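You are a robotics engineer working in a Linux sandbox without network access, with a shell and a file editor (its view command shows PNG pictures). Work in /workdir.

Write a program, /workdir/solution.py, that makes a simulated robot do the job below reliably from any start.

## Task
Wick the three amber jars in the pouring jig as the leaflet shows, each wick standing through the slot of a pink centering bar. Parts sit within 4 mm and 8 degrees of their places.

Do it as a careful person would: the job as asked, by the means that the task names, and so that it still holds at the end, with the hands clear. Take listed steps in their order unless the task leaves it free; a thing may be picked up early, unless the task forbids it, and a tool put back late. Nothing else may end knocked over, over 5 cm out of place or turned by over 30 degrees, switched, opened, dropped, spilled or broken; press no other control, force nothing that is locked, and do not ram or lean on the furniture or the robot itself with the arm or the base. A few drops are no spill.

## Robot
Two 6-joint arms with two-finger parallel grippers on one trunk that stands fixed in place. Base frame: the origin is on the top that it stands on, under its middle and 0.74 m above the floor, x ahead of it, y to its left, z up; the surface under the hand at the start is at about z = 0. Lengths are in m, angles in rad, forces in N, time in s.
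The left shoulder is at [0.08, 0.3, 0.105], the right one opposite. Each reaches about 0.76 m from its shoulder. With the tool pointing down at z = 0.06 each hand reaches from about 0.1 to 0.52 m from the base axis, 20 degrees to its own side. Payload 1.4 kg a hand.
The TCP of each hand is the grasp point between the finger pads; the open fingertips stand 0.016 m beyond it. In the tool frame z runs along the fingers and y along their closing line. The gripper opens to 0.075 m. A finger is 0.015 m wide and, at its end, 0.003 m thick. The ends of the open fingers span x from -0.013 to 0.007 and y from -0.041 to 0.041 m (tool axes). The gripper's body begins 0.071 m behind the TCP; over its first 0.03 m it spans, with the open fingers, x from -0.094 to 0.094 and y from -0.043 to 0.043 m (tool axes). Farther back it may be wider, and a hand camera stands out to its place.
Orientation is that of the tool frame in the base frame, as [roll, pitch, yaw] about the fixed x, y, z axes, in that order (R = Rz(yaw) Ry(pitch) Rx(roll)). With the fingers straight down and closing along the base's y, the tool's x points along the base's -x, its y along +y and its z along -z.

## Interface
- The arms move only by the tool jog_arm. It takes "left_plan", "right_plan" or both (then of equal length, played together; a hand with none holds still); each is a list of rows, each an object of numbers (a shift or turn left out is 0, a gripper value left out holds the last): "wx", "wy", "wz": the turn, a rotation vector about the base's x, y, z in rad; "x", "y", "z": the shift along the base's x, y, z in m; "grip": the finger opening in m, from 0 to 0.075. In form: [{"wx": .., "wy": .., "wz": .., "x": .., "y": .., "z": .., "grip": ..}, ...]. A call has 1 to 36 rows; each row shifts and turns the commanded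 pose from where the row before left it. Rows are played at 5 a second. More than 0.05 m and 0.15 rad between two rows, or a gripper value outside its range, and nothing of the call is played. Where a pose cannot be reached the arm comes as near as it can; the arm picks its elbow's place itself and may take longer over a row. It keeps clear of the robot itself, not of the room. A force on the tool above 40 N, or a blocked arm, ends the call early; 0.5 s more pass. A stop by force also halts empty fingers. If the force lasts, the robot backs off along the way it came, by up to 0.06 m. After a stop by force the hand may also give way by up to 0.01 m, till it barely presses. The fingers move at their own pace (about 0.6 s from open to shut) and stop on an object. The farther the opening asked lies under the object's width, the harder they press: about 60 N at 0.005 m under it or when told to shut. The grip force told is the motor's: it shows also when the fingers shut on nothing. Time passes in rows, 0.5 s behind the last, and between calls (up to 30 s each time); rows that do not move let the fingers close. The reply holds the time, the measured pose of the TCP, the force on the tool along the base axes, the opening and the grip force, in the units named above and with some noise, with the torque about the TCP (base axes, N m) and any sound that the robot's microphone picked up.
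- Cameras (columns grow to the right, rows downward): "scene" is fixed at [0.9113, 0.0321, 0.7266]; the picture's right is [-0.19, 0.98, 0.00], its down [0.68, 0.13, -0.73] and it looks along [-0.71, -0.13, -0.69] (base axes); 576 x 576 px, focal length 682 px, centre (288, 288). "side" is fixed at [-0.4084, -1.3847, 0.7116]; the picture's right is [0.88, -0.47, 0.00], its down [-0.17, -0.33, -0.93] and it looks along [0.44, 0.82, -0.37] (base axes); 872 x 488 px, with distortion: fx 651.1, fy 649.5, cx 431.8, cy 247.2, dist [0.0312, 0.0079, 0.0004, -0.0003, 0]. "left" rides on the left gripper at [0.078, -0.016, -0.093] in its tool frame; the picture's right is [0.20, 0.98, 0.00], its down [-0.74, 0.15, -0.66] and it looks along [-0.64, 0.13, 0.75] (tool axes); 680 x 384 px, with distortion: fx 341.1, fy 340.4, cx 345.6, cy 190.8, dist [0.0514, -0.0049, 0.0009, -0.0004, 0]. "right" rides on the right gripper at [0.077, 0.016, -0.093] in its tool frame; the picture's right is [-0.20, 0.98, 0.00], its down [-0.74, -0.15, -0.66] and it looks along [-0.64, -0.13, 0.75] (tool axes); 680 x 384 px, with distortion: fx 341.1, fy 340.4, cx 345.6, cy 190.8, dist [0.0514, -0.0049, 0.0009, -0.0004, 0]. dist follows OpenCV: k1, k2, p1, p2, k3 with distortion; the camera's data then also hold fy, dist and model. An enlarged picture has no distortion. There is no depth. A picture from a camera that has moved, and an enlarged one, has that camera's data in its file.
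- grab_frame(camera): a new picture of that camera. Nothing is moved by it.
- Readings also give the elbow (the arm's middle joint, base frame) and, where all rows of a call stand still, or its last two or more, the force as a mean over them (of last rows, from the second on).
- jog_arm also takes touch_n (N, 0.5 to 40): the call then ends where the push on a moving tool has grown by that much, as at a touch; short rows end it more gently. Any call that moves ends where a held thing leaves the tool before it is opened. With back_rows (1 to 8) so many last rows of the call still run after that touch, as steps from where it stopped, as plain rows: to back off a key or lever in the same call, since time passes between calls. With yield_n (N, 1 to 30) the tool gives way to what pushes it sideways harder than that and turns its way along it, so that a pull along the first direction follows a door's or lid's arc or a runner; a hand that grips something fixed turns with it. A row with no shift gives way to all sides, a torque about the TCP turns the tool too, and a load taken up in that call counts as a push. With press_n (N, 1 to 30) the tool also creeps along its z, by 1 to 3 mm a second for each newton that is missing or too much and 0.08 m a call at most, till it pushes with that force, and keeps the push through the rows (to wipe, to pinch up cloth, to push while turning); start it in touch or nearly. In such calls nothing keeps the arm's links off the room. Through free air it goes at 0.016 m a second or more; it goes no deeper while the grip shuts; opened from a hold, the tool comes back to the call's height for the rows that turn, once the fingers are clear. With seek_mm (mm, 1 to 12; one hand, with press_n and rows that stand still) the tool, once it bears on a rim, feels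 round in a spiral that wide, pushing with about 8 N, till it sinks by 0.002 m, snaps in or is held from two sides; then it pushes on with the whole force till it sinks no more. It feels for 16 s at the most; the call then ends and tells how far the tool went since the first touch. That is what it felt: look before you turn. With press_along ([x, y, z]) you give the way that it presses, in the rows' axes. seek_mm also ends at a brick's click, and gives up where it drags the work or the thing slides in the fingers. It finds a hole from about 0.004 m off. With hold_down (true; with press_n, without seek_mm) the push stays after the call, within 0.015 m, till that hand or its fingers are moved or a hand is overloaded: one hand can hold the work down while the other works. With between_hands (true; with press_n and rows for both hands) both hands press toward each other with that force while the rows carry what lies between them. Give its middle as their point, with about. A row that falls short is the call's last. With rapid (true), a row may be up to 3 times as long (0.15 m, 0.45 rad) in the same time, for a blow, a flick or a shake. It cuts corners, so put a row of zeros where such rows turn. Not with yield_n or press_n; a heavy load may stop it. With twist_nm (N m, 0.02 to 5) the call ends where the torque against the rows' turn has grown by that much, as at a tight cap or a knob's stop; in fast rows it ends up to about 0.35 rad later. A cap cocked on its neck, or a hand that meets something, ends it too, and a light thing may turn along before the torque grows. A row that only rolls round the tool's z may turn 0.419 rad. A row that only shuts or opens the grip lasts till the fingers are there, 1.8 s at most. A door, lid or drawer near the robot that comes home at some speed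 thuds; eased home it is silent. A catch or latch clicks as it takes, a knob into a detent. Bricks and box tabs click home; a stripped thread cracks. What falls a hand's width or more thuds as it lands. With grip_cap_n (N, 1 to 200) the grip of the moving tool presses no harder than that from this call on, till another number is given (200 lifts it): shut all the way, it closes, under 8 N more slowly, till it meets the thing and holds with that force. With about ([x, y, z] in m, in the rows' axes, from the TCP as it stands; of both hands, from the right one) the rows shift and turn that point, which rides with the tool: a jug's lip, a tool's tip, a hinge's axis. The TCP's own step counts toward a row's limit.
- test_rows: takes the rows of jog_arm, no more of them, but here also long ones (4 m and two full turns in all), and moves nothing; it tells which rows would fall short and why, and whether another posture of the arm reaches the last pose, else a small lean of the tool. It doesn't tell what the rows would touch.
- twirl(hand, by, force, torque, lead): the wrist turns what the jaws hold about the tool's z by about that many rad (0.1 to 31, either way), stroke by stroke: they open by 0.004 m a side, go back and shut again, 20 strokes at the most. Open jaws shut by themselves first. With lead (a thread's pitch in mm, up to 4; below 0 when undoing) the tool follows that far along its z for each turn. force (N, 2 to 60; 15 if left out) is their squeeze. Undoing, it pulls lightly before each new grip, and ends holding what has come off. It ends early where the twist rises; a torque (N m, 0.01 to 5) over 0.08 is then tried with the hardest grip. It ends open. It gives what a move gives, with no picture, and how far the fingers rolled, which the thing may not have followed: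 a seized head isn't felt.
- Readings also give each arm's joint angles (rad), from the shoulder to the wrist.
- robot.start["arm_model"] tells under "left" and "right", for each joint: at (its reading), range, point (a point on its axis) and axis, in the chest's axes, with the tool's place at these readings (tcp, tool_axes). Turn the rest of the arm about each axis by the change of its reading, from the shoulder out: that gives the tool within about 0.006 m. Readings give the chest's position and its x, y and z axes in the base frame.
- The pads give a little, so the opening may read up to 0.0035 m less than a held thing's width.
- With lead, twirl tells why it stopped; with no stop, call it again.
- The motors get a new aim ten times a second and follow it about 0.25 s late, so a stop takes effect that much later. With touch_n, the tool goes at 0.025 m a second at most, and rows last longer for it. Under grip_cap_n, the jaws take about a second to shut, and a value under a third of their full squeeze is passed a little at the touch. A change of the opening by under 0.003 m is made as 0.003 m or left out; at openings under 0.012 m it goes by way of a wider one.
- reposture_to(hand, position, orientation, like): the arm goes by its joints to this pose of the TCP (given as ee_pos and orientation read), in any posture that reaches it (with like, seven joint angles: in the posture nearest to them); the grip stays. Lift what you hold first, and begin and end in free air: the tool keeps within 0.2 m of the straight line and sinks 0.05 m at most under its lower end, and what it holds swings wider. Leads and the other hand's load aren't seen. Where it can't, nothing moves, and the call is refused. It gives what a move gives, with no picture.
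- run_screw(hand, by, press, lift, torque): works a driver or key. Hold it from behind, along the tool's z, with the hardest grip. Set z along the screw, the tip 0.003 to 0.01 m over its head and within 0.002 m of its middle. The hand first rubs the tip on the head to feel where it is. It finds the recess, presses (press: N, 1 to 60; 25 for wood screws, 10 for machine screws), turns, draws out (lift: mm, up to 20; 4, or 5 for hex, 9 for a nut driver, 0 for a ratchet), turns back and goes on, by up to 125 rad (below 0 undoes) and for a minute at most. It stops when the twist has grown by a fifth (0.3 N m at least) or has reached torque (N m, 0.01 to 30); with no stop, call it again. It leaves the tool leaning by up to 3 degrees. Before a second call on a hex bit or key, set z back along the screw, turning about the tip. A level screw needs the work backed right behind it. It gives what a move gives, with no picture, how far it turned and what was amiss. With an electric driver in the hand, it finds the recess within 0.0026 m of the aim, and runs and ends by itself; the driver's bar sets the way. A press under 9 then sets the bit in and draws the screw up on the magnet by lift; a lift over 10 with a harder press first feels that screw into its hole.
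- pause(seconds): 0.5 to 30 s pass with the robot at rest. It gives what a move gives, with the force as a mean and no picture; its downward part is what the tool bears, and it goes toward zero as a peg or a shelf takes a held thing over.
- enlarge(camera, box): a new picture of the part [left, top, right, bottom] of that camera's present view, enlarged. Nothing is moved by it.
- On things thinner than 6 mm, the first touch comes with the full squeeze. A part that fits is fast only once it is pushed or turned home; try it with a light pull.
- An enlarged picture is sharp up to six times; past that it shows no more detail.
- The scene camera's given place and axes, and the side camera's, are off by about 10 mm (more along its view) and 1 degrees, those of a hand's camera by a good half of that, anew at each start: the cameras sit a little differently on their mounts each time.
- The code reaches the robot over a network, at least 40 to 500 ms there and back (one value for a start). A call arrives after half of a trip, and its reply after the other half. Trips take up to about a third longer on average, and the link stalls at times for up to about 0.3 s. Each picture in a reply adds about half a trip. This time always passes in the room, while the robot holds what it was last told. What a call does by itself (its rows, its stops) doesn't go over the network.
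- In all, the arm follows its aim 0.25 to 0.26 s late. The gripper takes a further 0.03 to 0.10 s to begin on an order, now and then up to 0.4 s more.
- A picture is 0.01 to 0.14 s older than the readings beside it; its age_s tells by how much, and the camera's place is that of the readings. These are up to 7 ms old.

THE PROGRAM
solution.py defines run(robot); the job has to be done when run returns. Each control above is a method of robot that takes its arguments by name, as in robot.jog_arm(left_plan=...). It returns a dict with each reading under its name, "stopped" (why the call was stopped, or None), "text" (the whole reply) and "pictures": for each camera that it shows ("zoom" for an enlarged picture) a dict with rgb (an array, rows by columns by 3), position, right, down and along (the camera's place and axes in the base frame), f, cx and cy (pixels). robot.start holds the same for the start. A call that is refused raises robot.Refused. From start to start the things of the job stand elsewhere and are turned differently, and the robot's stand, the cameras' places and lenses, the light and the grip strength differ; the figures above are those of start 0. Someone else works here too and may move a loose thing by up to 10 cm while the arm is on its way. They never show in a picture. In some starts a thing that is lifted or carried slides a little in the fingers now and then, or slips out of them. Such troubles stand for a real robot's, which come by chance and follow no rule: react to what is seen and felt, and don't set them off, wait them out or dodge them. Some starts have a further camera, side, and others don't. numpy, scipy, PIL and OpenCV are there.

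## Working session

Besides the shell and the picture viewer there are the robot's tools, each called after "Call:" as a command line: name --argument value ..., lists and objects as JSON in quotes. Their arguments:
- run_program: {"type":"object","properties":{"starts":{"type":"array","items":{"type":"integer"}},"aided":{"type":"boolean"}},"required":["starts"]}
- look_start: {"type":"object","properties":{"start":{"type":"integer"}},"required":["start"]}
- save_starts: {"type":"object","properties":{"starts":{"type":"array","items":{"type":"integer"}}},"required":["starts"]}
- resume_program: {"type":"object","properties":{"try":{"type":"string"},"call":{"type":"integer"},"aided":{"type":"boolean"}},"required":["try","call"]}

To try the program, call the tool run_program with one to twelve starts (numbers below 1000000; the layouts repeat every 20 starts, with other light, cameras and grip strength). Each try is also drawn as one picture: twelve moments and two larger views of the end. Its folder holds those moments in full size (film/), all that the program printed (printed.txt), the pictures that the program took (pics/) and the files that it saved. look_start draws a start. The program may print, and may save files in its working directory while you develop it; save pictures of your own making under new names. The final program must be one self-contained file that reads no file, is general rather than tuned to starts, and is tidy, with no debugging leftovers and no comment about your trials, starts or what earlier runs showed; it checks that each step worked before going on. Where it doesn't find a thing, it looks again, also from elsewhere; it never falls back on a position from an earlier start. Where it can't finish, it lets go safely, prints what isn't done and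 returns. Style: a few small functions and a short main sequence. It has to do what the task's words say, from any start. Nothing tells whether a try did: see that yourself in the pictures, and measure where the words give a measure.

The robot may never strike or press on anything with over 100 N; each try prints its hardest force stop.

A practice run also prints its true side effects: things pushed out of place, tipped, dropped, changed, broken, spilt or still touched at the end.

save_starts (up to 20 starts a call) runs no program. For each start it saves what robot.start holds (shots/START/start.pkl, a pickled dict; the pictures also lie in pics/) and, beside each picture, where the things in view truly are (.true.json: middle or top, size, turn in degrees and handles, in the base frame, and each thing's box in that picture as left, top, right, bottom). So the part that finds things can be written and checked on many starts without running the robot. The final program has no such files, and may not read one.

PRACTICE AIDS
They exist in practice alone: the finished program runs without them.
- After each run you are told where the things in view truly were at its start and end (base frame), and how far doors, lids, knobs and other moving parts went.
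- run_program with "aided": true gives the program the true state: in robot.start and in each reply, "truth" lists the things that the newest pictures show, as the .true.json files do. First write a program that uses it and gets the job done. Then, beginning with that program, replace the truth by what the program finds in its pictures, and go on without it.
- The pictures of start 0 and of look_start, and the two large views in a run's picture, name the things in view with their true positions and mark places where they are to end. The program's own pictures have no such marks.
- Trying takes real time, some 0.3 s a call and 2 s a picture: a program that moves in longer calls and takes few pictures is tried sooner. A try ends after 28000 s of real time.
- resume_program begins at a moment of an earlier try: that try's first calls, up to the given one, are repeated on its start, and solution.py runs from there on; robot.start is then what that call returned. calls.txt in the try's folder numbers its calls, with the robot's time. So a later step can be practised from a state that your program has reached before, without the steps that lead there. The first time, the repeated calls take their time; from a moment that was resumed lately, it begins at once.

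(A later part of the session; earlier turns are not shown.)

```bash
cd /workdir; cat build.sh; wc -l src/*.py; cat src/a_geometry.py src/b_shapes.py src/c_vision.py
```

```text
#!/bin/bash
# build.sh [extra files]: solution.py = src/* + extras
cd /workdir; cat src/*.py "$@" > solution.py; python3 -c "import ast;ast.parse(open('solution.py').read())"; wc -l solution.py
   61 src/a_geometry.py
   96 src/b_shapes.py
  266 src/c_vision.py
   90 src/d_chain.py
  195 src/e_arm.py
  108 src/f_kinds.py
  141 src/g_finding.py
  194 src/h_cell.py
  123 src/i_planning.py
  128 src/j_handling.py
   86 src/k_main.py
 1488 total
import itertools
from collections import namedtuple

import cv2
import numpy as np
from numpy.linalg import inv, norm
from scipy.spatial import ConvexHull
from scipy.spatial.transform import Rotation

MM, DEG = 0.001, np.pi / 180
X, Y, Z = np.eye(3)


# ---------------------------------------------------------------- poses

def rot(vector):
    return cv2.Rodrigues(np.array(vector, float))[0]


def rotvec(R):
    return Rotation.from_matrix(R[:3, :3]).as_rotvec()


def pose(place=(0, 0, 0), R=np.eye(3)):
    T = np.eye(4)
    T[:3, :3], T[:3, 3] = R, place
    return T


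def from_twist(twist):
    return pose(twist[:3], rot(twist[3:]))


def to_twist(T):
    return np.r_[T[:3, 3], rotvec(T)]


def apply(T, points):
    return np.asarray(points) @ T[:3, :3].T + T[:3, 3]


def shifted(T, shift):
    return pose(T[:3, 3] + shift, T[:3, :3])


def unit(v):
    return v / (norm(v, axis=-1, keepdims=True) + 1e-12)


def spread(mm, degrees):
    """Covariance of a twist from its standard deviations."""
    return np.diag(np.r_[np.ones(3) * mm * MM, np.ones(3) * degrees * DEG] ** 2)


def reframed(cov, T):
    """The covariance of a twist about the frame T, as seen from the frame that T is given in."""
    R = T[:3, :3]
    slopes = np.block([[R, np.cross(T[:3, 3], R.T).T], [0 * R, R]])
    return slopes @ cov @ slopes.T


# ---------------------------------------------------------------- shapes (mm)

SHARP, ROUND, HOLE, PLAIN = range(4)


class Shape:
    """Convex solids of one colour, with points along their edges.

    An edge row holds: point, tangent, the normals of its two faces, kind.
    The last `plain` solids have no colour to go by; glass shows its colour only `rim` inside its outline.
    """

    def __init__(self, colour, solids, spacing=2.0, holes=(), plain=0, rim=0):
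        self.colour, self.rim = colour, rim * MM
        self.corners = [np.array(solid, float) * MM for solid in solids]
        self.planes, rows = [], list(holes)
        for index, corners in enumerate(self.corners):
            hull = ConvexHull(corners)
            self.planes.append(np.unique(hull.equations.round(6), axis=0))
            for i, k in itertools.product(range(len(hull.simplices)), range(3)):
                j = hull.neighbors[i, k]
                n1, n2 = hull.equations[[i, j], :3]
                if i < j and n1 @ n2 < 1 - 1e-6:
                    a, b = corners[np.delete(hull.simplices[i], k)] / MM
                    kind = PLAIN if index >= len(solids) - plain else ROUND if n1 @ n2 > 0.9 else SHARP
                    rows += edge(a, b, n1, n2, kind, spacing)
        self.edges = np.array(rows)
        self.cloud = np.unique(np.vstack([*self.corners, self.edges[::len(rows) // 120 + 1, :3]]), axis=0)
        self.middle = (self.cloud.min(0) + self.cloud.max(0)) / 2
        self.radius = norm(self.cloud - self.middle, axis=1).max()

    def distance(self, points):
        """A lower bound of each point's distance from the shape; below 0 inside it."""
        return np.min([(points @ planes[:, :3].T + planes[:, 3]).max(-1) for planes in self.planes], 0)


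def edge(a, b, n1, n2, kind, spacing):
    a, b = np.array(a, float), np.array(b, float)
    count = max(1, round(norm(b - a) / spacing))
    return [np.r_[(a + (b - a) * (i + 0.5) / count) * MM, unit(b - a), n1, n2, kind] for i in range(count)]


def box(xs, ys, zs):
    return list(itertools.product(xs, ys, zs))


def ring(radius, z, count=60):
    return [(radius * np.cos(a), radius * np.sin(a), z) for a in np.arange(count) * 2 * np.pi / count]


def mouth(x, radius, z, chamfer):
    """The edges of a round, chamfered hole in a top face."""
    rows = []
    for out in np.array(ring(1, 0)):
        along, slope = np.cross(Z, out), unit(Z - out)
        rows.append(np.r_[(x * X + radius * out + (z - chamfer) * Z) * MM, along, slope, -out, HOLE])
        rows.append(np.r_[(x * X + (radius + chamfer) * out + z * Z) * MM, along, Z, slope, ROUND])
    return rows


def slot(half_x, half_y, z):
    """The edges of an oblong hole in a face that looks along the sign of z."""
    corners = [np.array([sx * half_x, sy * half_y, z]) for sx, sy in ((1, 1), (-1, 1), (-1, -1), (1, -1))]
    return [row for a, b in zip(corners, corners[1:] + corners[:1])
            for row in edge(a, b, np.sign(z) * Z, -unit((a + b) * (X + Y)), HOLE, 1.0)]


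POCKETS, BOARD_TOP, JIG_TOP = (-88, 0, 88), 0.012, 0.034
JIG = Shape('wood', [box((-135, 135), (-42, 42), (0, 22))], 3.0,
            [row for x in POCKETS for row in mouth(x, 28.7, 22, 1.6)])
BOARD = Shape('grey', [box((-250, 250), (-65, 215), (-12, 0))], 8.0)
JAR = Shape('amber', [ring(28, -30) + ring(28, 30)], 3.0, rim=3.5)
WICK = Shape('wick', [box((-0.9, 0.9), (-6.35, 6.35), (-39, 46)), box((-11, 11), (-11, 11), (-46, -45))], 1.5, plain=1)
BOSS = [(x, np.clip(y, -12, 12), z) for x, y, z in ring(24.4, -3) + ring(24, -8) if abs(y) < 12.5]
BAR = Shape('pink', [box((-38, 38), (-12, 12), (-3, 8)), BOSS], 2.0, slot(1.8, 7.4, 8) + slot(3.7, 9.4, -8))


def finger(side):
    levels = [(13.3, 6.6, -5.3, 0, 2.8), (-13.4, 6.7, -28.1, 0.75, 7.5), (-55, 7, -66.3, 3.5, 24.7), (-78, 8, -86, 3, 26)]
    cuts = [box((near, far), (side * inner, side * outer), (z,)) for z, near, far, inner, outer in levels]
    shape = Shape('black', [a + b for a, b in zip(cuts, cuts[1:])], 1.5)
    height, steep, kind = shape.edges[:, 2], np.abs(shape.edges[:, 5]) > 0.3, shape.edges[:, 12]
    shape.edges = shape.edges[(steep | (height > 0.012)) & (height > -0.05) & (kind == SHARP)]
    return shape


FINGERS = {side: finger(side) for side in (1, -1)}
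PALM = Shape('black', [box((-96, 12), (-48, 48), (-104, -69)), box((-76, -10), (-33, 33), (-200, -102)),
                       box((-120, -76), (-33, 33), (-200, -135))], 10)
CAMERA = Shape('black', [box((-18, 18), (-17, 17), (-30, 4)), box((-12, 12), (0, 95), (-30, -8))], 6)
LINK = Shape('white', [box((-35, 35), (-40, 40), (-35, 290))], 15)
SHOULDER = Shape('black', [ring(42, 0, 12) + ring(42, 135, 12)], 15)
TRUNK = Shape('black', [ring(55, 0, 12) + ring(55, 90, 12), box((-25, 25), (-25, 25), (90, 700))], 20)
LEAFLET = Shape('white', [box((-260, 260), (238, 450), (-12,)) + box((-260, 260), (365, 390), (255,))], 20)


# ---------------------------------------------------------------- vision

class Body:
    """Something with a pose. With a covariance the pose may be fitted; with a parent it rides on that."""

    def __init__(self, T, shape=None, cov=None, parent=None):
        self.shape, self.parent = shape, parent
        self.expect(T, cov)

    def expect(self, T, cov):
        self.local, self.prior, self.cov, self.doubt = T, T, cov, cov

    @property
    def T(self):
        return self.local if self.parent is None else self.parent.T @ self.local

    def surprise(self):
        """The squared distance from the prior, in standard deviations."""
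        off = to_twist(inv(self.prior) @ self.local)
        return off @ inv(self.cov) @ off

    def chain(self):
        return [self] + (self.parent.chain() if self.parent else [])


def ramp(value, low, high):
    return np.clip((value - low) / (high - low), 0, 1)


def colour_map(rgb, colour):
    """How well each pixel fits a named colour, from 0 to 1."""
    hue, sat, value = cv2.split(cv2.cvtColor(rgb, cv2.COLOR_RGB2HSV))
    hue = (hue + 90) % 360 - 90
    sat = sat * value / (value + 0.03)
    if colour == 'pink':
        return ramp(hue, -65, -50) * ramp(hue, 0, -8) * ramp(sat, 0.15, 0.3)
    if colour == 'amber':
        return ramp(hue, -15, -5) * ramp(hue, 37, 29) * ramp(sat, 0.3, 0.6)
    if colour == 'wick':
        return ramp(hue, 3, 12) * ramp(hue, 38, 31) * ramp(sat, 0.3, 0.55)
    if colour == 'wood':
        return ramp(hue, 22, 30) * ramp(hue, 55, 47) * ramp(sat, 0.15, 0.35)
    if colour == 'black':
        return ramp(value, 0.6, 0.2) * ramp(sat * value, 0.15, 0.08)
    return ramp(sat, 0.3, 0.12) * ramp(value, 0.1, 0.25)


class View(Body):
    """A picture without distortion, with the pose of its camera and what may block its sight."""

    def __init__(self, picture, T, cov=None, parent=None, blockers=()):
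        super().__init__(T, None, cov, parent)
        self.focal = np.array([picture['f'], picture.get('fy', picture['f'])])
        self.centre = np.array([picture['cx'], picture['cy']]) - 0.5
        rgb = np.asarray(picture['rgb'], np.float32) / 255
        if 'dist' in picture:
            K = np.array([[self.focal[0], 0, self.centre[0]], [0, self.focal[1], self.centre[1]], [0, 0, 1]])
            rgb = cv2.undistort(rgb, K, np.array(picture['dist'], float))
        self.border = np.array([20, 10] if 'dist' in picture else [0, 0])
        self.rgb = cv2.GaussianBlur(rgb, (0, 0), 0.6)
        self.size = np.array(rgb.shape[1::-1])
        self.picture, self.blockers, self.layers = picture, list(blockers), {}

    def project(self, points):
        local = apply(inv(self.T), points)
        depth = np.maximum(local[..., 2], 1e-3)
        return local[..., :2] / depth[..., None] * self.focal + self.centre, depth

    def inside(self, pixels, margin=5):
        return np.all((pixels > self.border + margin) & (pixels < self.size - 1 - self.border - margin), axis=-1)

    def sees(self, points, others, but=None):
        """Which points lie in the picture with nothing known before them."""
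        pixels, depth = self.project(points)
        eye, seen = self.T[:3, 3], self.inside(pixels) & (depth > 0.02)
        rays, distance = unit(points - eye), norm(points - eye, axis=1)
        for body in [*self.blockers, *others]:
            if body is not but:
                seen[seen] = first_hit(eye, rays[seen], body, MM) > distance[seen] - 0.002
        return seen

    def sample(self, colour, pixels, blur=0):
        """Red, green, blue and the fit to the colour at a table of pixels."""
        level = max(0, round(np.log2(max(blur, 0.1)) + 1))
        if (colour, level) not in self.layers:
            layer = np.dstack([np.sqrt(self.rgb + 0.02), colour_map(self.rgb, colour)])
            self.layers[colour, level] = cv2.GaussianBlur(layer, (0, 0), 2.0 ** (level - 1)) if level else layer
        return cv2.remap(self.layers[colour, level], pixels.astype(np.float32), None, cv2.INTER_LINEAR,
                         borderMode=cv2.BORDER_REPLICATE)


def first_hit(origin, rays, body, grow=0.0):
    """How far each ray runs before it enters the body."""
    back = inv(body.T)
    origin, rays = apply(back, origin), rays @ back[:3, :3].T
    nearest = np.full(len(rays), np.inf)
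    offset = body.shape.middle - origin
    close = np.flatnonzero(offset @ offset - np.maximum(rays @ offset, 0) ** 2 < (body.shape.radius + 2 * grow) ** 2)
    for planes in body.shape.planes if len(close) else []:
        rate = rays[close] @ planes[:, :3].T
        run = (grow - planes[:, :3] @ origin - planes[:, 3]) / np.where(np.abs(rate) < 1e-9, 1e-9, rate)
        enter, leave = np.where(rate < 0, run, 0).max(1), np.where(rate >= 0, run, np.inf).min(1)
        nearest[close] = np.minimum(nearest[close], np.where(enter < leave, enter, np.inf))
    return nearest


class Contour:
    """The edges of a thing that a view should show, and the colour steps found near them."""

    def __init__(self, view, thing, others):
        self.view, self.thing = view, thing
        rows, T, eye = thing.shape.edges, thing.T, view.T[:3, 3]
        points, kind = apply(T, rows[:, :3]), rows[:, 12]
        tangent, n1, n2 = (rows[:, i:i + 3] @ T[:3, :3].T for i in (3, 6, 9))
        rays = unit(points - eye)
        front1, front2 = np.sum(n1 * rays, 1) < 0, np.sum(n2 * rays, 1) < 0
        pixels, depth = view.project(points)
        keep = np.where(kind == ROUND, front1 != front2, np.where(kind == HOLE, front1, front1 | front2))
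        keep = np.flatnonzero(keep & view.inside(pixels) & (depth > 0.02) & (norm(np.cross(tangent, rays), axis=1) > 0.2))
        distance = norm(points - eye, axis=1)
        keep = keep[first_hit(eye, rays[keep], thing) > distance[keep] - 0.004]
        self.possible = len(keep)
        keep = keep[view.sees(points[keep], others, thing)]
        out = unit(np.cross(tangent[keep], rays[keep]))
        out *= np.sign(np.sum(out * (n1 + n2)[keep], 1))[:, None]
        self.local, self.pixels = rows[keep, :3], pixels[keep]
        self.scale = view.focal[0] / depth[keep]
        along = view.project(points[keep] + 1e-4 * tangent[keep])[0] - self.pixels
        self.normal = unit(along[:, ::-1] * (1, -1))
        self.normal *= np.sign(np.sum(self.normal * (view.project(points[keep] + 1e-4 * out)[0] - self.pixels), 1))[:, None]
        self.inset = thing.shape.rim * self.scale[:, None] * self.normal
        beside = unit(points[keep] + 0.5 * MM * out - eye)
        self.hole, self.plain = kind[keep] == HOLE, kind[keep] == PLAIN
        self.outline = np.isinf(first_hit(eye, beside, thing)) & ~self.plain

    def scan(self, span):
        """Finds the colour steps within span (m) of each edge point, and weighs them."""
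        self.span = np.maximum(span * self.scale, 2.5)
        step = self.span / 12
        offsets = step[:, None] * np.arange(-18, 19)
        across = self.pixels[:, None] + offsets[..., None] * self.normal[:, None]
        along = self.normal[:, None, ::-1] * (1, -1) * np.maximum(step, 1.2)[:, None, None]
        profile = np.mean([self.view.sample(self.thing.shape.colour, across + k * along, np.median(step))
                           for k in (-1, 0, 1)], 0)
        slope = (profile[:, 4:, :3] - profile[:, :-4, :3])[:, 3:-3]
        light = slope.mean(2)
        strength = np.sqrt(light ** 2 + 3 * np.sum((slope - light[..., None]) ** 2, 2))
        before, here, after = strength[:, :-2], strength[:, 1:-1], strength[:, 2:]
        peak = (here >= before) & (here > after)
        self.found = offsets[:, 6:-6] + step[:, None] * peak * (after - before) / (4 * here - 2 * before - 2 * after + 1e-9)
        inner, outer = profile[:, :-12, 3], profile[:, 12:, 3]
        if self.thing.shape.rim:
            inner = np.maximum(inner, self.view.sample(self.thing.shape.colour, across - self.inset[:, None])[:, :-12, 3])
        fits = np.where(self.outline[:, None], 0.15 + 0.35 * inner + 0.5 * np.clip(inner - outer, 0, 1), 0.1 + 0.4 * inner)
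        fits = np.where(self.hole[:, None], 0.1 + 0.7 * (light[:, 1:-1] < 0), fits)
        fits[self.plain] = 0.4
        self.weight = peak * fits * here ** 2 / (here ** 2 + 0.04 ** 2) * np.sqrt(here / (here.max(1, keepdims=True) + 1e-9))

    def match(self, width):
        """Per edge point: the miss in pixels, its trust, and how the miss grows as the point moves."""
        points = apply(self.thing.T, self.local)
        pixels, depth = self.view.project(points)
        misses = self.found - np.sum((pixels - self.pixels) * self.normal, 1)[:, None]
        likely = self.weight * np.exp(-0.5 * (misses / (width * self.span[:, None])) ** 2)
        rows, best = np.arange(len(points)), likely.argmax(1)
        gain = self.normal * self.view.focal
        gain = np.c_[gain, -np.sum(gain * (pixels - self.view.centre) / self.view.focal, 1)] / depth[:, None]
        return misses[rows, best], likely[rows, best], points, gain @ self.view.T[:3, :3].T


def contours(pairs, others):
    return [c for c in (Contour(view, thing, others) for view, thing in pairs) if len(c.local) > 3]


def refine(bodies, pairs, others, spans):
    """Moves the bodies till the edges of each (view, thing) pair lie on those in the picture."""
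    size = 6 * len(bodies)
    for span in spans:
        seen = contours(pairs, others)
        for contour in seen:
            contour.scan(span * MM)
        for width in (0.6, 0.45, 0.33, 0.25):
            stiffness, pull = np.zeros((size, size)), np.zeros(size)
            for contour in seen:
                miss, trust, points, gain = contour.match(width)
                J = np.zeros((len(miss), size))
                for i, body in enumerate(bodies):
                    sign = (body in contour.thing.chain()) - (body in contour.view.chain())
                    R, origin = body.T[:3, :3], body.T[:3, 3]
                    J[:, 6 * i:6 * i + 6] = sign * np.c_[gain @ R, np.cross(points - origin, gain) @ R]
                noise = 1.0 + (0.3 * MM * contour.scale) ** 2 + (0.2 * contour.span) ** 2
                weight = trust / (trust + 0.15) / noise
                stiffness += J.T @ (J * weight[:, None])
                pull += J.T @ (miss * weight)
            for i, body in enumerate(bodies):
                part, hold = slice(6 * i, 6 * i + 6), inv(body.cov)
                stiffness[part, part] += hold
                pull[part] -= hold @ to_twist(inv(body.prior) @ body.local)
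            for body, twist in zip(bodies, np.linalg.solve(stiffness, pull).reshape(-1, 6)):
                body.local = body.local @ from_twist(twist)
    for i, body in enumerate(bodies):
        body.doubt = inv(stiffness)[6 * i:6 * i + 6, 6 * i:6 * i + 6]


def search(body, pairs, others, spans, tries=600):
    """Draws poses of one body about its prior and homes in on the one whose outlines part the colours best."""
    rng, cov = np.random.default_rng(0), body.cov
    for span in spans:
        twists = rng.multivariate_normal(np.zeros(6), cov, tries, method='cholesky')
        twists[0] = 0
        turns = Rotation.from_rotvec(twists[:, 3:]).as_matrix()
        off = twists + to_twist(inv(body.prior) @ body.local)
        scores, count = np.zeros(tries), 1
        for c in contours(pairs, others):
            pick = np.flatnonzero(c.outline)[::max(1, c.outline.sum() // 120)]
            if not len(pick):
                continue
            points = apply(inv(body.T) @ c.thing.T, c.local[pick])
            if body in c.thing.chain():
                points = points @ turns.transpose(0, 2, 1) + twists[:, None, :3]
            else:
                points = (points - twists[:, None, :3]) @ turns
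            pixels = c.view.project(apply(body.T, points))[0]
            reach = max(span * MM * np.median(c.scale), 1.5)
            inner, outer = (c.view.sample(c.thing.shape.colour, pixels - c.inset[pick] / 2 + k * reach * c.normal[pick],
                                          0.6 * reach)[..., 3] for k in (-1, 1))
            scores += np.sum((inner - outer) * c.view.inside(pixels, 0), 1)
            count += len(pick)
        scores = scores / count - 0.004 * np.sum(off @ inv(body.cov) * off, 1)
        best = twists[np.argsort(-scores)[:tries // 25]]
        body.local = body.local @ from_twist(best[:5].mean(0))
        cov = np.cov(best.T) + 0.15 * cov


def seek(body, pairs, others, span, tries=1000):
    """Like search, but by the colour steps within span (mm) of all edges; colour alone misleads on glass."""
    rng, cov, tables, slopes = np.random.default_rng(0), body.cov, [], []
    for contour in contours(pairs, others):
        contour.scan(span * MM)
        _, _, points, gain = contour.match(1)
        R, origin = body.T[:3, :3], body.T[:3, 3]
        slopes.append(np.c_[gain @ R, np.cross(points - origin, gain) @ R] * 12 / contour.span[:, None])
        tables.append(np.max(contour.weight[:, None] * np.exp(-0.5 * (np.arange(-16, 17)[:, None] - (
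            contour.found * 12 / contour.span[:, None])[:, None]) ** 2), 2))
    if tables:
        table, slope, best = np.vstack(tables), np.vstack(slopes), np.zeros((1, 6))
        for _ in range(5):
            twists = best[rng.integers(len(best), size=tries)] + rng.multivariate_normal(np.zeros(6), cov, tries, method='cholesky')
            off = twists + to_twist(inv(body.prior) @ body.local)
            scores = table[np.arange(len(table)), np.clip(twists @ slope.T + 16.5, 0, 32).astype(int)].mean(1)
            best, cov = twists[np.argsort(0.003 * np.sum(off @ inv(body.cov) * off, 1) - scores)[:tries // 40]], cov / 5
        body.local = body.local @ from_twist(best[0])


def agreement(pairs, others, span=2):
    """How well the pictures bear out the outlines (0 to 1), and the share of the edges that is in sight."""
    trusts, shown, possible = [[0.0]], 0, 1
    for view, thing in pairs:
        c = Contour(view, thing, others)
        shown, possible = shown + len(c.local), possible + c.possible
        if len(c.local) > 3:
            c.scan(span * MM)
            trusts.append(c.match(0.3)[1][c.outline | c.hole])
    return np.concatenate(trusts).mean(), shown / possible
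```

```bash
cd /workdir; cat src/d_chain.py src/e_arm.py src/f_kinds.py
```

```text
# ---------------------------------------------------------------- kinematics

JOINTS = [0, 1, 3, 4, 5, 6]
ERROR_SIZES = np.r_[[2.5 * DEG] * 6,                          # joint zeros
                    0.02, 0.02, 0.008, [1 * DEG] * 3,         # the arm's foot
                    [0.7 * DEG] * 6,                          # sag per N m
                    [0.7 * MM] * 3, [0.2 * DEG] * 3,          # the tool
                    [0.5 * MM] * 3, [0.12 * DEG] * 3]         # the rest, which holds near one posture only


def tool_down(heading, pitch=0.0):
    """Fingers down, the camera looking along the heading, the tips swung ahead by the pitch."""
    return rot(heading * Z) @ rot(-pitch * Y) @ np.diag([-1.0, 1, -1])


class Chain:
    """An arm's kinematics, with errors (joint zeros, base, tool, sag) that are learnt from its camera."""

    def __init__(self, start, side):
        model, chest = start['arm_model'][side], np.array(start['chest position'])
        self.at, self.limits = np.array(model['at'])[JOINTS], np.array(model['range'])[JOINTS]
        self.points, self.axes = np.array(model['point'])[JOINTS] + chest, unit(np.array(model['axis'])[JOINTS])
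        self.tool = pose(model['tcp'] + chest, Rotation.from_matrix(np.array(model['tool_axes']).T).as_matrix())
        self.errors, self.cov = np.zeros(30), np.diag(ERROR_SIZES ** 2)

    def frames(self, q, base=np.eye(4)):
        """Tool poses, joint points and joint axes for rows of joint angles."""
        T, points, axes = np.tile(base, (len(q), 1, 1)), [], []
        for angle, point, axis in zip((q - self.at).T, self.points, self.axes):
            points.append(T[:, :3, :3] @ point + T[:, :3, 3])
            axes.append(T[:, :3, :3] @ axis)
            step = np.tile(np.eye(4), (len(q), 1, 1))
            step[:, :3, :3] = Rotation.from_rotvec(np.outer(angle, axis)).as_matrix()
            step[:, :3, 3] = point - step[:, :3, :3] @ point
            T = T @ step
        return T @ self.tool, np.stack(points, 1), np.stack(axes, 1)

    def true_frames(self, q, errors=None):
        zeros, base, sag, tool, rest = (self.errors if errors is None else errors).reshape(5, 6)
        T, points, axes = self.frames(q + zeros)
        lever = (T @ [-0.03, 0, -0.12, 1])[:, None, :3] - points
        load = np.sum(np.cross(lever, -12 * Z) * axes, -1)
        foot = pose(self.points[0])
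        T, points, axes = self.frames(q + zeros + sag * load, foot @ from_twist(base) @ inv(foot))
        return T @ from_twist(tool + rest), points, axes

    def solve(self, poses, frames=None, near=None):
        """Joint angles for tool poses, and how far they stay from their limits (below 0: out of reach)."""
        poses, frames = np.reshape(poses, (-1, 4, 4)), frames or self.true_frames
        wrist = (poses @ [-0.04, 0, -0.17, 1])[:, :2] - self.points[0, :2]
        bearing = np.arctan2(wrist[:, 1], wrist[:, 0])
        roll = (np.arctan2(-poses[:, 0, 1], poses[:, 1, 1]) - bearing + np.pi) % (2 * np.pi) - np.pi
        q = np.tile(self.at if near is None else near, (len(poses), 1))
        if near is None:
            q[:, 0], q[:, 5] = bearing * self.axes[0, 2], roll * np.sign(self.axes[5, 2])
        for _ in range(25):
            T, points, axes = frames(q)
            turn = Rotation.from_matrix(poses[:, :3, :3] @ T[:, :3, :3].transpose(0, 2, 1)).as_rotvec()
            miss = np.c_[poses[:, :3, 3] - T[:, :3, 3], 0.3 * turn]
            if np.abs(miss).max() < 1e-5:
                break
            J = np.concatenate([np.cross(axes, T[:, None, :3, 3] - points), 0.3 * axes], -1)
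            step = np.linalg.solve(J @ J.transpose(0, 2, 1) + 1e-5 * np.eye(6), J @ miss[..., None])[..., 0]
            q = q + step * 0.5 / np.maximum(np.abs(step).max(1, keepdims=True), 0.5)
        margin = np.minimum(q - self.limits[:, 0], self.limits[:, 1] - q).min(1)
        return q, np.where(np.abs(miss).max(1) < 2e-4, margin, -1)

    def predict(self, q):
        """The true tool pose, its covariance, and its slopes by the errors."""
        T = self.true_frames(q[None])[0][0]
        slopes = np.transpose([to_twist(inv(T) @ self.true_frames(q[None], self.errors + step)[0][0]) / 1e-4
                               for step in 1e-4 * np.eye(30)])
        return T, slopes @ self.cov @ slopes.T + spread(0.15, 0.04), slopes

    def learn(self, q, hand):
        """Kalman step from a hand that was fitted to pictures with predict() as its prior."""
        T, cov, slopes = self.predict(q)
        gain = self.cov @ slopes.T @ inv(cov)
        change = gain @ to_twist(inv(T) @ hand.T)
        self.cov = self.cov - gain @ (cov - hand.doubt) @ gain.T
        self.cov += np.diag((0.002 * ERROR_SIZES) ** 2) + np.diag((0.03 * change) ** 2)
        self.errors = self.errors + change

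    def forget(self, turned):
        """Lets the posture-bound errors fade as the joints turn."""
        keep = np.r_[np.ones(24), np.full(6, np.exp(-turned / 0.6))]
        self.errors = self.errors * keep
        self.cov = self.cov * np.outer(keep, keep) + np.diag((1 - keep ** 2) * ERROR_SIZES ** 2)


# ---------------------------------------------------------------- arms

OPEN, TOUCH = 0.075, 6.5
TIPS = np.array([0, 0, 0.013])


class Trouble(Exception):
    """A step did not work out."""


def camera_pose(picture):
    axes = np.column_stack([picture['right'], picture['down'], picture['along']])
    return pose(picture['position'], Rotation.from_matrix(axes).as_matrix())


def clearance(parts, obstacles, enough=0.03):
    """About the least distance between any of the parts and any obstacle or the table."""
    least = enough
    placed = [(other.shape, other.T) for other in obstacles]
    middles = np.array([apply(T, shape.middle) for shape, T in placed]).reshape(-1, 3)
    radii = np.array([shape.radius for shape, _ in placed])
    for part in parts:
        here = part.T
        least = min(least, apply(here, part.shape.cloud)[:, 2].min())
        for i in np.flatnonzero(norm(middles - apply(here, part.shape.middle), axis=1) - radii - part.shape.radius < least):
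            shape, T = placed[i]
            between = inv(T) @ here
            least = min(least, shape.distance(apply(between, part.shape.cloud)).min(),
                        part.shape.distance(apply(inv(between), shape.cloud)).min())
    return least


def rows_between(start, end, stride, swing):
    shift, turn = end[:3, 3] - start[:3, 3], rotvec(end[:3, :3] @ start[:3, :3].T)
    count = int(max(norm(shift) / stride, norm(turn) / swing)) + 1
    return [dict(zip(('x', 'y', 'z', 'wx', 'wy', 'wz'), (np.r_[shift, turn] / count).tolist())) for _ in range(count)]


class Arm:
    """One arm, moved by true tool poses in the jig's world."""

    def __init__(self, cell, side, start):
        self.cell, self.side, self.sign = cell, side, 1 if side == 'left' else -1
        self.chain, self.q, self.load = Chain(start, side), None, None
        self.read(start)
        self.lens = start['pictures'][side]
        self.mount = inv(self.reading) @ camera_pose(self.lens)
        self.shoulder = Body(pose(self.chain.points[0] * (X + Y)), SHOULDER)

    def read(self, reply):
        value = lambda name: reply[f'{self.side}_{name}']
        self.reading = pose(value('ee_pos'), Rotation.from_euler('xyz', value('orientation')).as_matrix())
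        self.gap, self.force = value('finger_gap'), np.array(value('contact_force'))
        q = self.chain.solve(self.reading, self.chain.frames, np.array(value('joint angles'))[JOINTS])[0][0]
        self.chain.forget(0 if self.q is None else norm(q - self.q))
        self.q = q
        self.renew()

    def renew(self):
        T, cov, _ = self.chain.predict(self.q)
        self.hand = Body(T, cov=cov)
        if self.load:
            self.load.parent = self.hand

    def learn(self):
        self.chain.learn(self.q, self.hand)
        self.renew()

    def parts(self, hand, gap):
        """Two fingers, palm and camera of the hand."""
        fingers = [Body(pose(side * gap / 2 * Y), shape, parent=hand) for side, shape in FINGERS.items()]
        return fingers + [Body(np.eye(4), PALM, parent=hand), Body(self.mount, CAMERA, parent=hand)]

    def links(self, q):
        """Upper arm and forearm at these joint angles."""
        _, (points,), (axes,) = self.chain.true_frames(q[None])
        lines = [(points[i], unit(points[i + 1] - points[i])) for i in (1, 2)]
        return [Body(pose(at, np.column_stack([np.cross(axes[1], way), axes[1], way])), LINK) for at, way in lines]

    def bearing(self, point):
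        return np.arctan2(*(point - self.chain.points[0])[1::-1])

    def reachable(self, T):
        """The pose, leaned outward no more than it takes to reach it."""
        axis = rot(self.bearing(T[:3, 3]) * Z) @ -Y
        poses = [pose(T[:3, 3], rot(axis * lean * DEG) @ T[:3, :3]) for lean in range(0, 60, 3)]
        margin = self.chain.solve(poses)[1]
        return poses[np.argmax(np.minimum(margin, 4 * DEG))]

    def lookout(self, x, y, heading, pitch, z=0.19):
        """A pose to look from; y and the heading (degrees) count toward the arm's own side."""
        place = np.array([x, self.sign * y, z])
        roll = np.clip(self.sign * heading * DEG - self.bearing(place), -95 * DEG, 95 * DEG)
        return self.reachable(pose(place, tool_down(self.bearing(place) + roll, pitch * DEG)))

    def jog(self, rows):
        """Plays rows; returns why they were stopped, if they were."""
        for first in range(0, len(rows), 36):
            reply = self.cell.robot.jog_arm(**{self.side + '_plan': rows[first:first + 36]})
            for arm in self.cell.arms:
                arm.read(reply)
            if self.load and (not self.holds(self.load.grasp) or 'left the tool' in (reply['stopped'] or '')):
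                lost, self.load = self.load, None
                self.cell.forget(lost)
                raise Trouble(f'a {lost.kind.name} slipped out of the fingers')
            if reply['stopped']:
                return reply['stopped']

    def rows(self, path, stride, swing=0.12):
        """The rows that lead through a path of joint angles."""
        poses = [self.reading, *self.chain.frames(path)[0]]
        return [row for a, b in zip(poses, poses[1:]) for row in rows_between(a, b, stride, swing)]

    def may_go(self, T):
        """Whether the arm gets to the pose, and a little nearer, without meeting the robot's body."""
        if all(norm((T - body.T)[:2, 3]) > 0.18 for body in [self.cell.trunk] + [arm.shoulder for arm in self.cell.arms]):
            return True
        q = self.chain.solve(shifted(T, -0.004 * rot(self.bearing(T[:3, 3]) * Z) @ X))[0][0]
        rows = self.rows(np.linspace(self.q, q, 9)[1:], 1, 4)
        return 'meet' not in self.cell.robot.test_rows(**{self.side + '_plan': rows})['text']

    def step(self, T, stride=0.008):
        """A short straight move."""
        q, margin = self.chain.solve(T, near=self.q)
        if margin[0] < -2 * DEG:
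            raise Trouble(f'the {self.side} arm cannot reach its aim')
        return self.jog(self.rows(q, stride))

    def settle(self, T, within=0.6 * MM, tries=5):
        """Corrects what the soft joints fell short by."""
        for _ in range(tries):
            miss = to_twist(inv(T) @ self.hand.T)
            if norm(miss[:3]) < within and norm(miss[3:]) < 15 * within:
                break
            if self.step(T):
                raise Trouble(f'the {self.side} arm was stopped')

    def advance(self, T, stride=0.005):
        """Goes straight to T in short steps and stops where something holds it back; returns how far short it is."""
        start, lag = self.hand.T, 0
        way, along = to_twist(inv(start) @ T), unit((T - start)[:3, 3])
        count = int(norm(way[:3]) / stride) + 1
        short = lambda aim: (aim - self.hand.T)[:3, 3] @ along
        for k in range(1, count + 4):
            aim = start @ from_twist(way * min(1, k / count))
            stopped = self.step(aim)
            lag += short(aim)
            if stopped or -self.force @ along > TOUCH or lag > 0.012 or k >= count and short(T) < 0.6 * MM:
                break
        return short(T)

    def grip(self, gap):
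        if gap == 0 or abs(gap - self.gap) > 0.002:
            self.jog([{'grip': float(gap)}, {'x': 0.0}])

    def holds(self, grasp):
        return max(grasp.width - 0.005, 0.1 * MM) < self.gap < grasp.width + 0.003

    def room(self, T, gap, obstacles, load=None):
        hand = Body(T)
        carried = [Body(load.local, load.shape, parent=hand)] if load else []
        return clearance(self.parts(hand, gap) + carried, obstacles)

    def route(self, goal, height):
        """Joint angles along a way up to the height, across, and down to the goal."""
        legs = []
        for T in (self.hand.T, goal):
            rises = np.linspace(0, max(height - T[2, 3], 0), int(max(height - T[2, 3], 0) / 0.02) + 2)[1:]
            legs.append(self.chain.solve([self.reachable(shifted(T, rise * Z)) for rise in rises])[0])
        count = int(np.abs(legs[1][-1] - legs[0][-1]).max() / 0.07) + 2
        return np.vstack([legs[0][:-1], np.linspace(legs[0][-1], legs[1][-1], count), legs[1][-2::-1],
                          self.chain.solve(goal)[0]])

    def travel(self, goal, lowest=0.0):
        """Goes to the goal by the lowest way that keeps clear of everything known."""
        if self.chain.solve(goal)[1][0] < -2 * DEG:
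            raise Trouble(f'the {self.side} arm cannot reach its aim')
        obstacles = self.cell.obstacles(self, [self.load])
        room = lambda T: self.room(T, self.gap, obstacles, self.load)
        ends = [(T[:3, 3], room(T)) for T in (self.hand.T, goal)]
        best = None
        for height in np.arange(max(lowest, min(self.hand.T[2, 3], goal[2, 3])), 0.33, 0.025):
            path = self.route(goal, height)
            poses = self.chain.true_frames(path)[0]
            lack = max(min(0.018, *(gap + 0.3 * norm(T[:3, 3] - at) - MM for at, gap in ends)) - room(T) for T in poses)
            if best is None or lack < best[0] - MM:
                best = lack, path
            if lack <= 0:
                break
        if best[0] > 0.012:
            raise Trouble(f'the {self.side} arm finds no free way')
        if self.jog(self.rows(best[1], 0.025)):
            raise Trouble(f'the {self.side} arm was stopped on its way')


# ---------------------------------------------------------------- the parts

def probes(inner, outer):
    """Points that should (+1) and should not (-1) show a thing's colour, its origin first."""
    return np.array([(*p, 1) for p in [(0, 0, 0), *inner]] + [(*p, -1) for p in outer]) * (MM, MM, MM, 1)


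def turned(degrees):
    return pose(R=rot(np.array(degrees) * DEG))


Take = namedtuple('Take', 'cost T gap')


class Grasp:
    """The tool's pose in a part's frame, from where the fingertips touch it (mm), turned and then pitched.

    The fingers may come in askew by one of the slack angles: shutting, they turn the part square.
    Set down on the board, the grasp's frame is turned by `down`; from there the part settles by itself.
    """

    def __init__(self, touch, pitch, width, cost, turn=(0, 0, 0), slack=((0, 0, 0),), down=(0, 0, 0)):
        frame = pose(np.array(touch) * MM) @ turned(turn)
        tool = pose(R=tool_down(0, pitch * DEG)) @ pose(-TIPS)
        self.T, self.down, self.width = frame @ tool, (turned(down) @ inv(frame))[:3, :3], width * MM
        self.takes = [Take(cost + (norm(skew) / 10) ** 2 + tight, frame @ turned(skew) @ tool,
                           min(OPEN, (width + spare + 0.3 * norm(skew)) * MM))
                      for skew in slack for tight, spare in ((0, 18), (1.5, 9))]


class Kind:
    """One sort of part: how it looks, rests, is gripped and goes into its place.

    seat: its height over the board when in place. entry: how far above that it first meets the work.
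    `grasps` take it to its place; `helpers` only serve to set it down in a handier way.
    """

    def __init__(self, name, shape, probes, rests, turns, seat, entry, grasps, helpers):
        self.name, self.shape, self.probes = name, shape, probes
        self.rests = [turned(turn)[:3, :3] for turn in rests]
        self.turns = [turned(360 * i / turns * Z) for i in range(turns)]
        self.ups = [rest[2] @ turn[:3, :3] for rest in self.rests for turn in self.turns] + [-Z]
        self.seat, self.entry, self.grasps, self.helpers = seat * MM, entry * MM, grasps, helpers

    def settled(self, R):
        """The nearest way of resting on a level surface."""
        up = max(self.ups, key=lambda up: up @ R[2])
        return R @ rot(unit(np.cross(up, R[2])) * np.arccos(min(1, up @ R[2])))

    def resting(self, R, spot, ground):
        """The pose in which it meets the ground, let down over a spot."""
        points = self.shape.cloud @ R.T + spot * (X + Y)
        return pose((*spot[:2], np.max(ground(points) - points[:, 2])), R)


ROLLS, TWISTS = box(range(-21, 22, 7), (0,), (0,)), box((0,), (0,), (-14, 0, 14))
SKEWS = box(range(-28, 29, 7), (0,), (-20, 0, 20))
JARS = Kind('jar', JAR, probes(ring(23, -24, 6) + ring(23, 24, 6), ring(42, 0, 6)),
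            rests=[(0, 0, 0), (0, 90, 0)], turns=24, seat=36, entry=16,
            grasps=[Grasp((0, 0, 4), pitch, 56, abs(pitch - 10) / 30) for pitch in (0, 10, 20, 30, 45)],
            helpers=[Grasp((0, 0, 0), pitch, 56, 1 + abs(lean) / 12, down=(0, lean, 0))
                     for pitch, lean in ((45, 0), (55, 0), (-45, 0), (-55, -8), (105, 90), (-75, -90), (135, 90), (-135, -90))])
WICKS = Kind('wick', WICK, probes([(0, 0, z) for z in (-32, -20, -10, 10, 20, 32, 42)], ring(16, 10, 4) + 2 * box((0,), (0,), (-62, 62))),
             rests=[(0, 0, 0), (0, 96, 0), (93, 0, 0)], turns=2, seat=57, entry=56,
             grasps=[Grasp((0, 0, 29), pitch, 1.8, abs(pitch - 12) / 15, (0, 0, 90)) for pitch in (10, 15, 20, 25, 35, 45, 55)],
             helpers=[Grasp((0, 0, 0), pitch, width, 1, (0, 0, turn), TWISTS) for width, turn in ((12.7, 0), (1.8, 90)) for pitch in (60, -56)]
             + [Grasp((np.sign(pitch) * deep, 0, -18), pitch, width, 8, (0, 0, turn), TWISTS, (0, np.sign(pitch) * 95, 0))
                for deep, width, turn in ((3, 12.7, 0), (0, 1.8, 90)) for pitch in (110, -80)])
BARS = Kind('bar', BAR, probes(box((-33, -17, 17, 33), (-8, 8), (2,)), box((-25, 25), (-24, 24), (0,)) + box((-50, 50), (0,), (0,))),
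            rests=[(0, 0, 0), (90, 0, 0), (180, 0, 0)], turns=2, seat=69, entry=42,
            grasps=[Grasp((0, 0, z), pitch, 24, abs(pitch - 10) / 30 + max(z, 0), slack=ROLLS)
                    for pitch in (-10, 0, 10, 20) for z in (-1.5, 1.5)],
            helpers=[Grasp((x, 0, 1), pitch, 24, 2 + abs(x) / 10, slack=SKEWS) for x in (0, 25, -25) for pitch in (0, 20, 38)]
            + [Grasp((x, side * 3, z), pitch, width, abs(pitch) / 30 + abs(x) / 10, (-side * 90, 0, 0), SKEWS, (-side * 52, 0, 0))
               for x, z, width in ((0, 0, 16), (-31, 2.5, 11)) for pitch in (-15, 0, 15, 30, 42) for side in (1, -1)]
            + [Grasp((x, 0, 1), pitch, 24, 2, (180, 0, 0), ROLLS, (0, lean, 0)) for x, pitch, lean in ((27, -36, -106), (-27, 40, 106))])
KINDS = JARS, WICKS, BARS


class Thing(Body):
    """A jar, wick or bar; `level` tells that it rests on one flat surface, `sure` that its top is known."""

    def __init__(self, kind, T, level):
        super().__init__(T, kind.shape)
        self.kind, self.level, self.grasp, self.sure = kind, level, None, kind is not JARS
        self.loosen(5)

    @property
    def upright(self):
        return self.T[2, 2] > 0.75

    def loosen(self, mm):
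        """Expects it to rest within about so many millimetres of where it was."""
        T = pose(self.T[:3, 3], self.kind.settled(self.T[:3, :3])) if self.level else self.T
        spin = 0.1 if self.kind is JARS and (abs(T[2, 2]) > 0.5 or not self.level) else 3 * mm
        if self.level:
            cov = reframed(spread((mm, mm, 0.7), (0.7, 0.7, spin)), pose(R=T[:3, :3].T))
        else:
            cov = spread(mm, (2 * mm, 2 * mm, spin))
        self.parent = None
        self.expect(T, cov)

    def grip(self, hand, local, mm):
        """Expects it between the pads, where it may have slid and swung."""
        self.parent, self.level = hand, False
        self.expect(local, reframed(spread((mm, 0.3, mm), (0.6, 1.2 * mm, 0.6)), inv(local) @ pose(TIPS / 2)))
```

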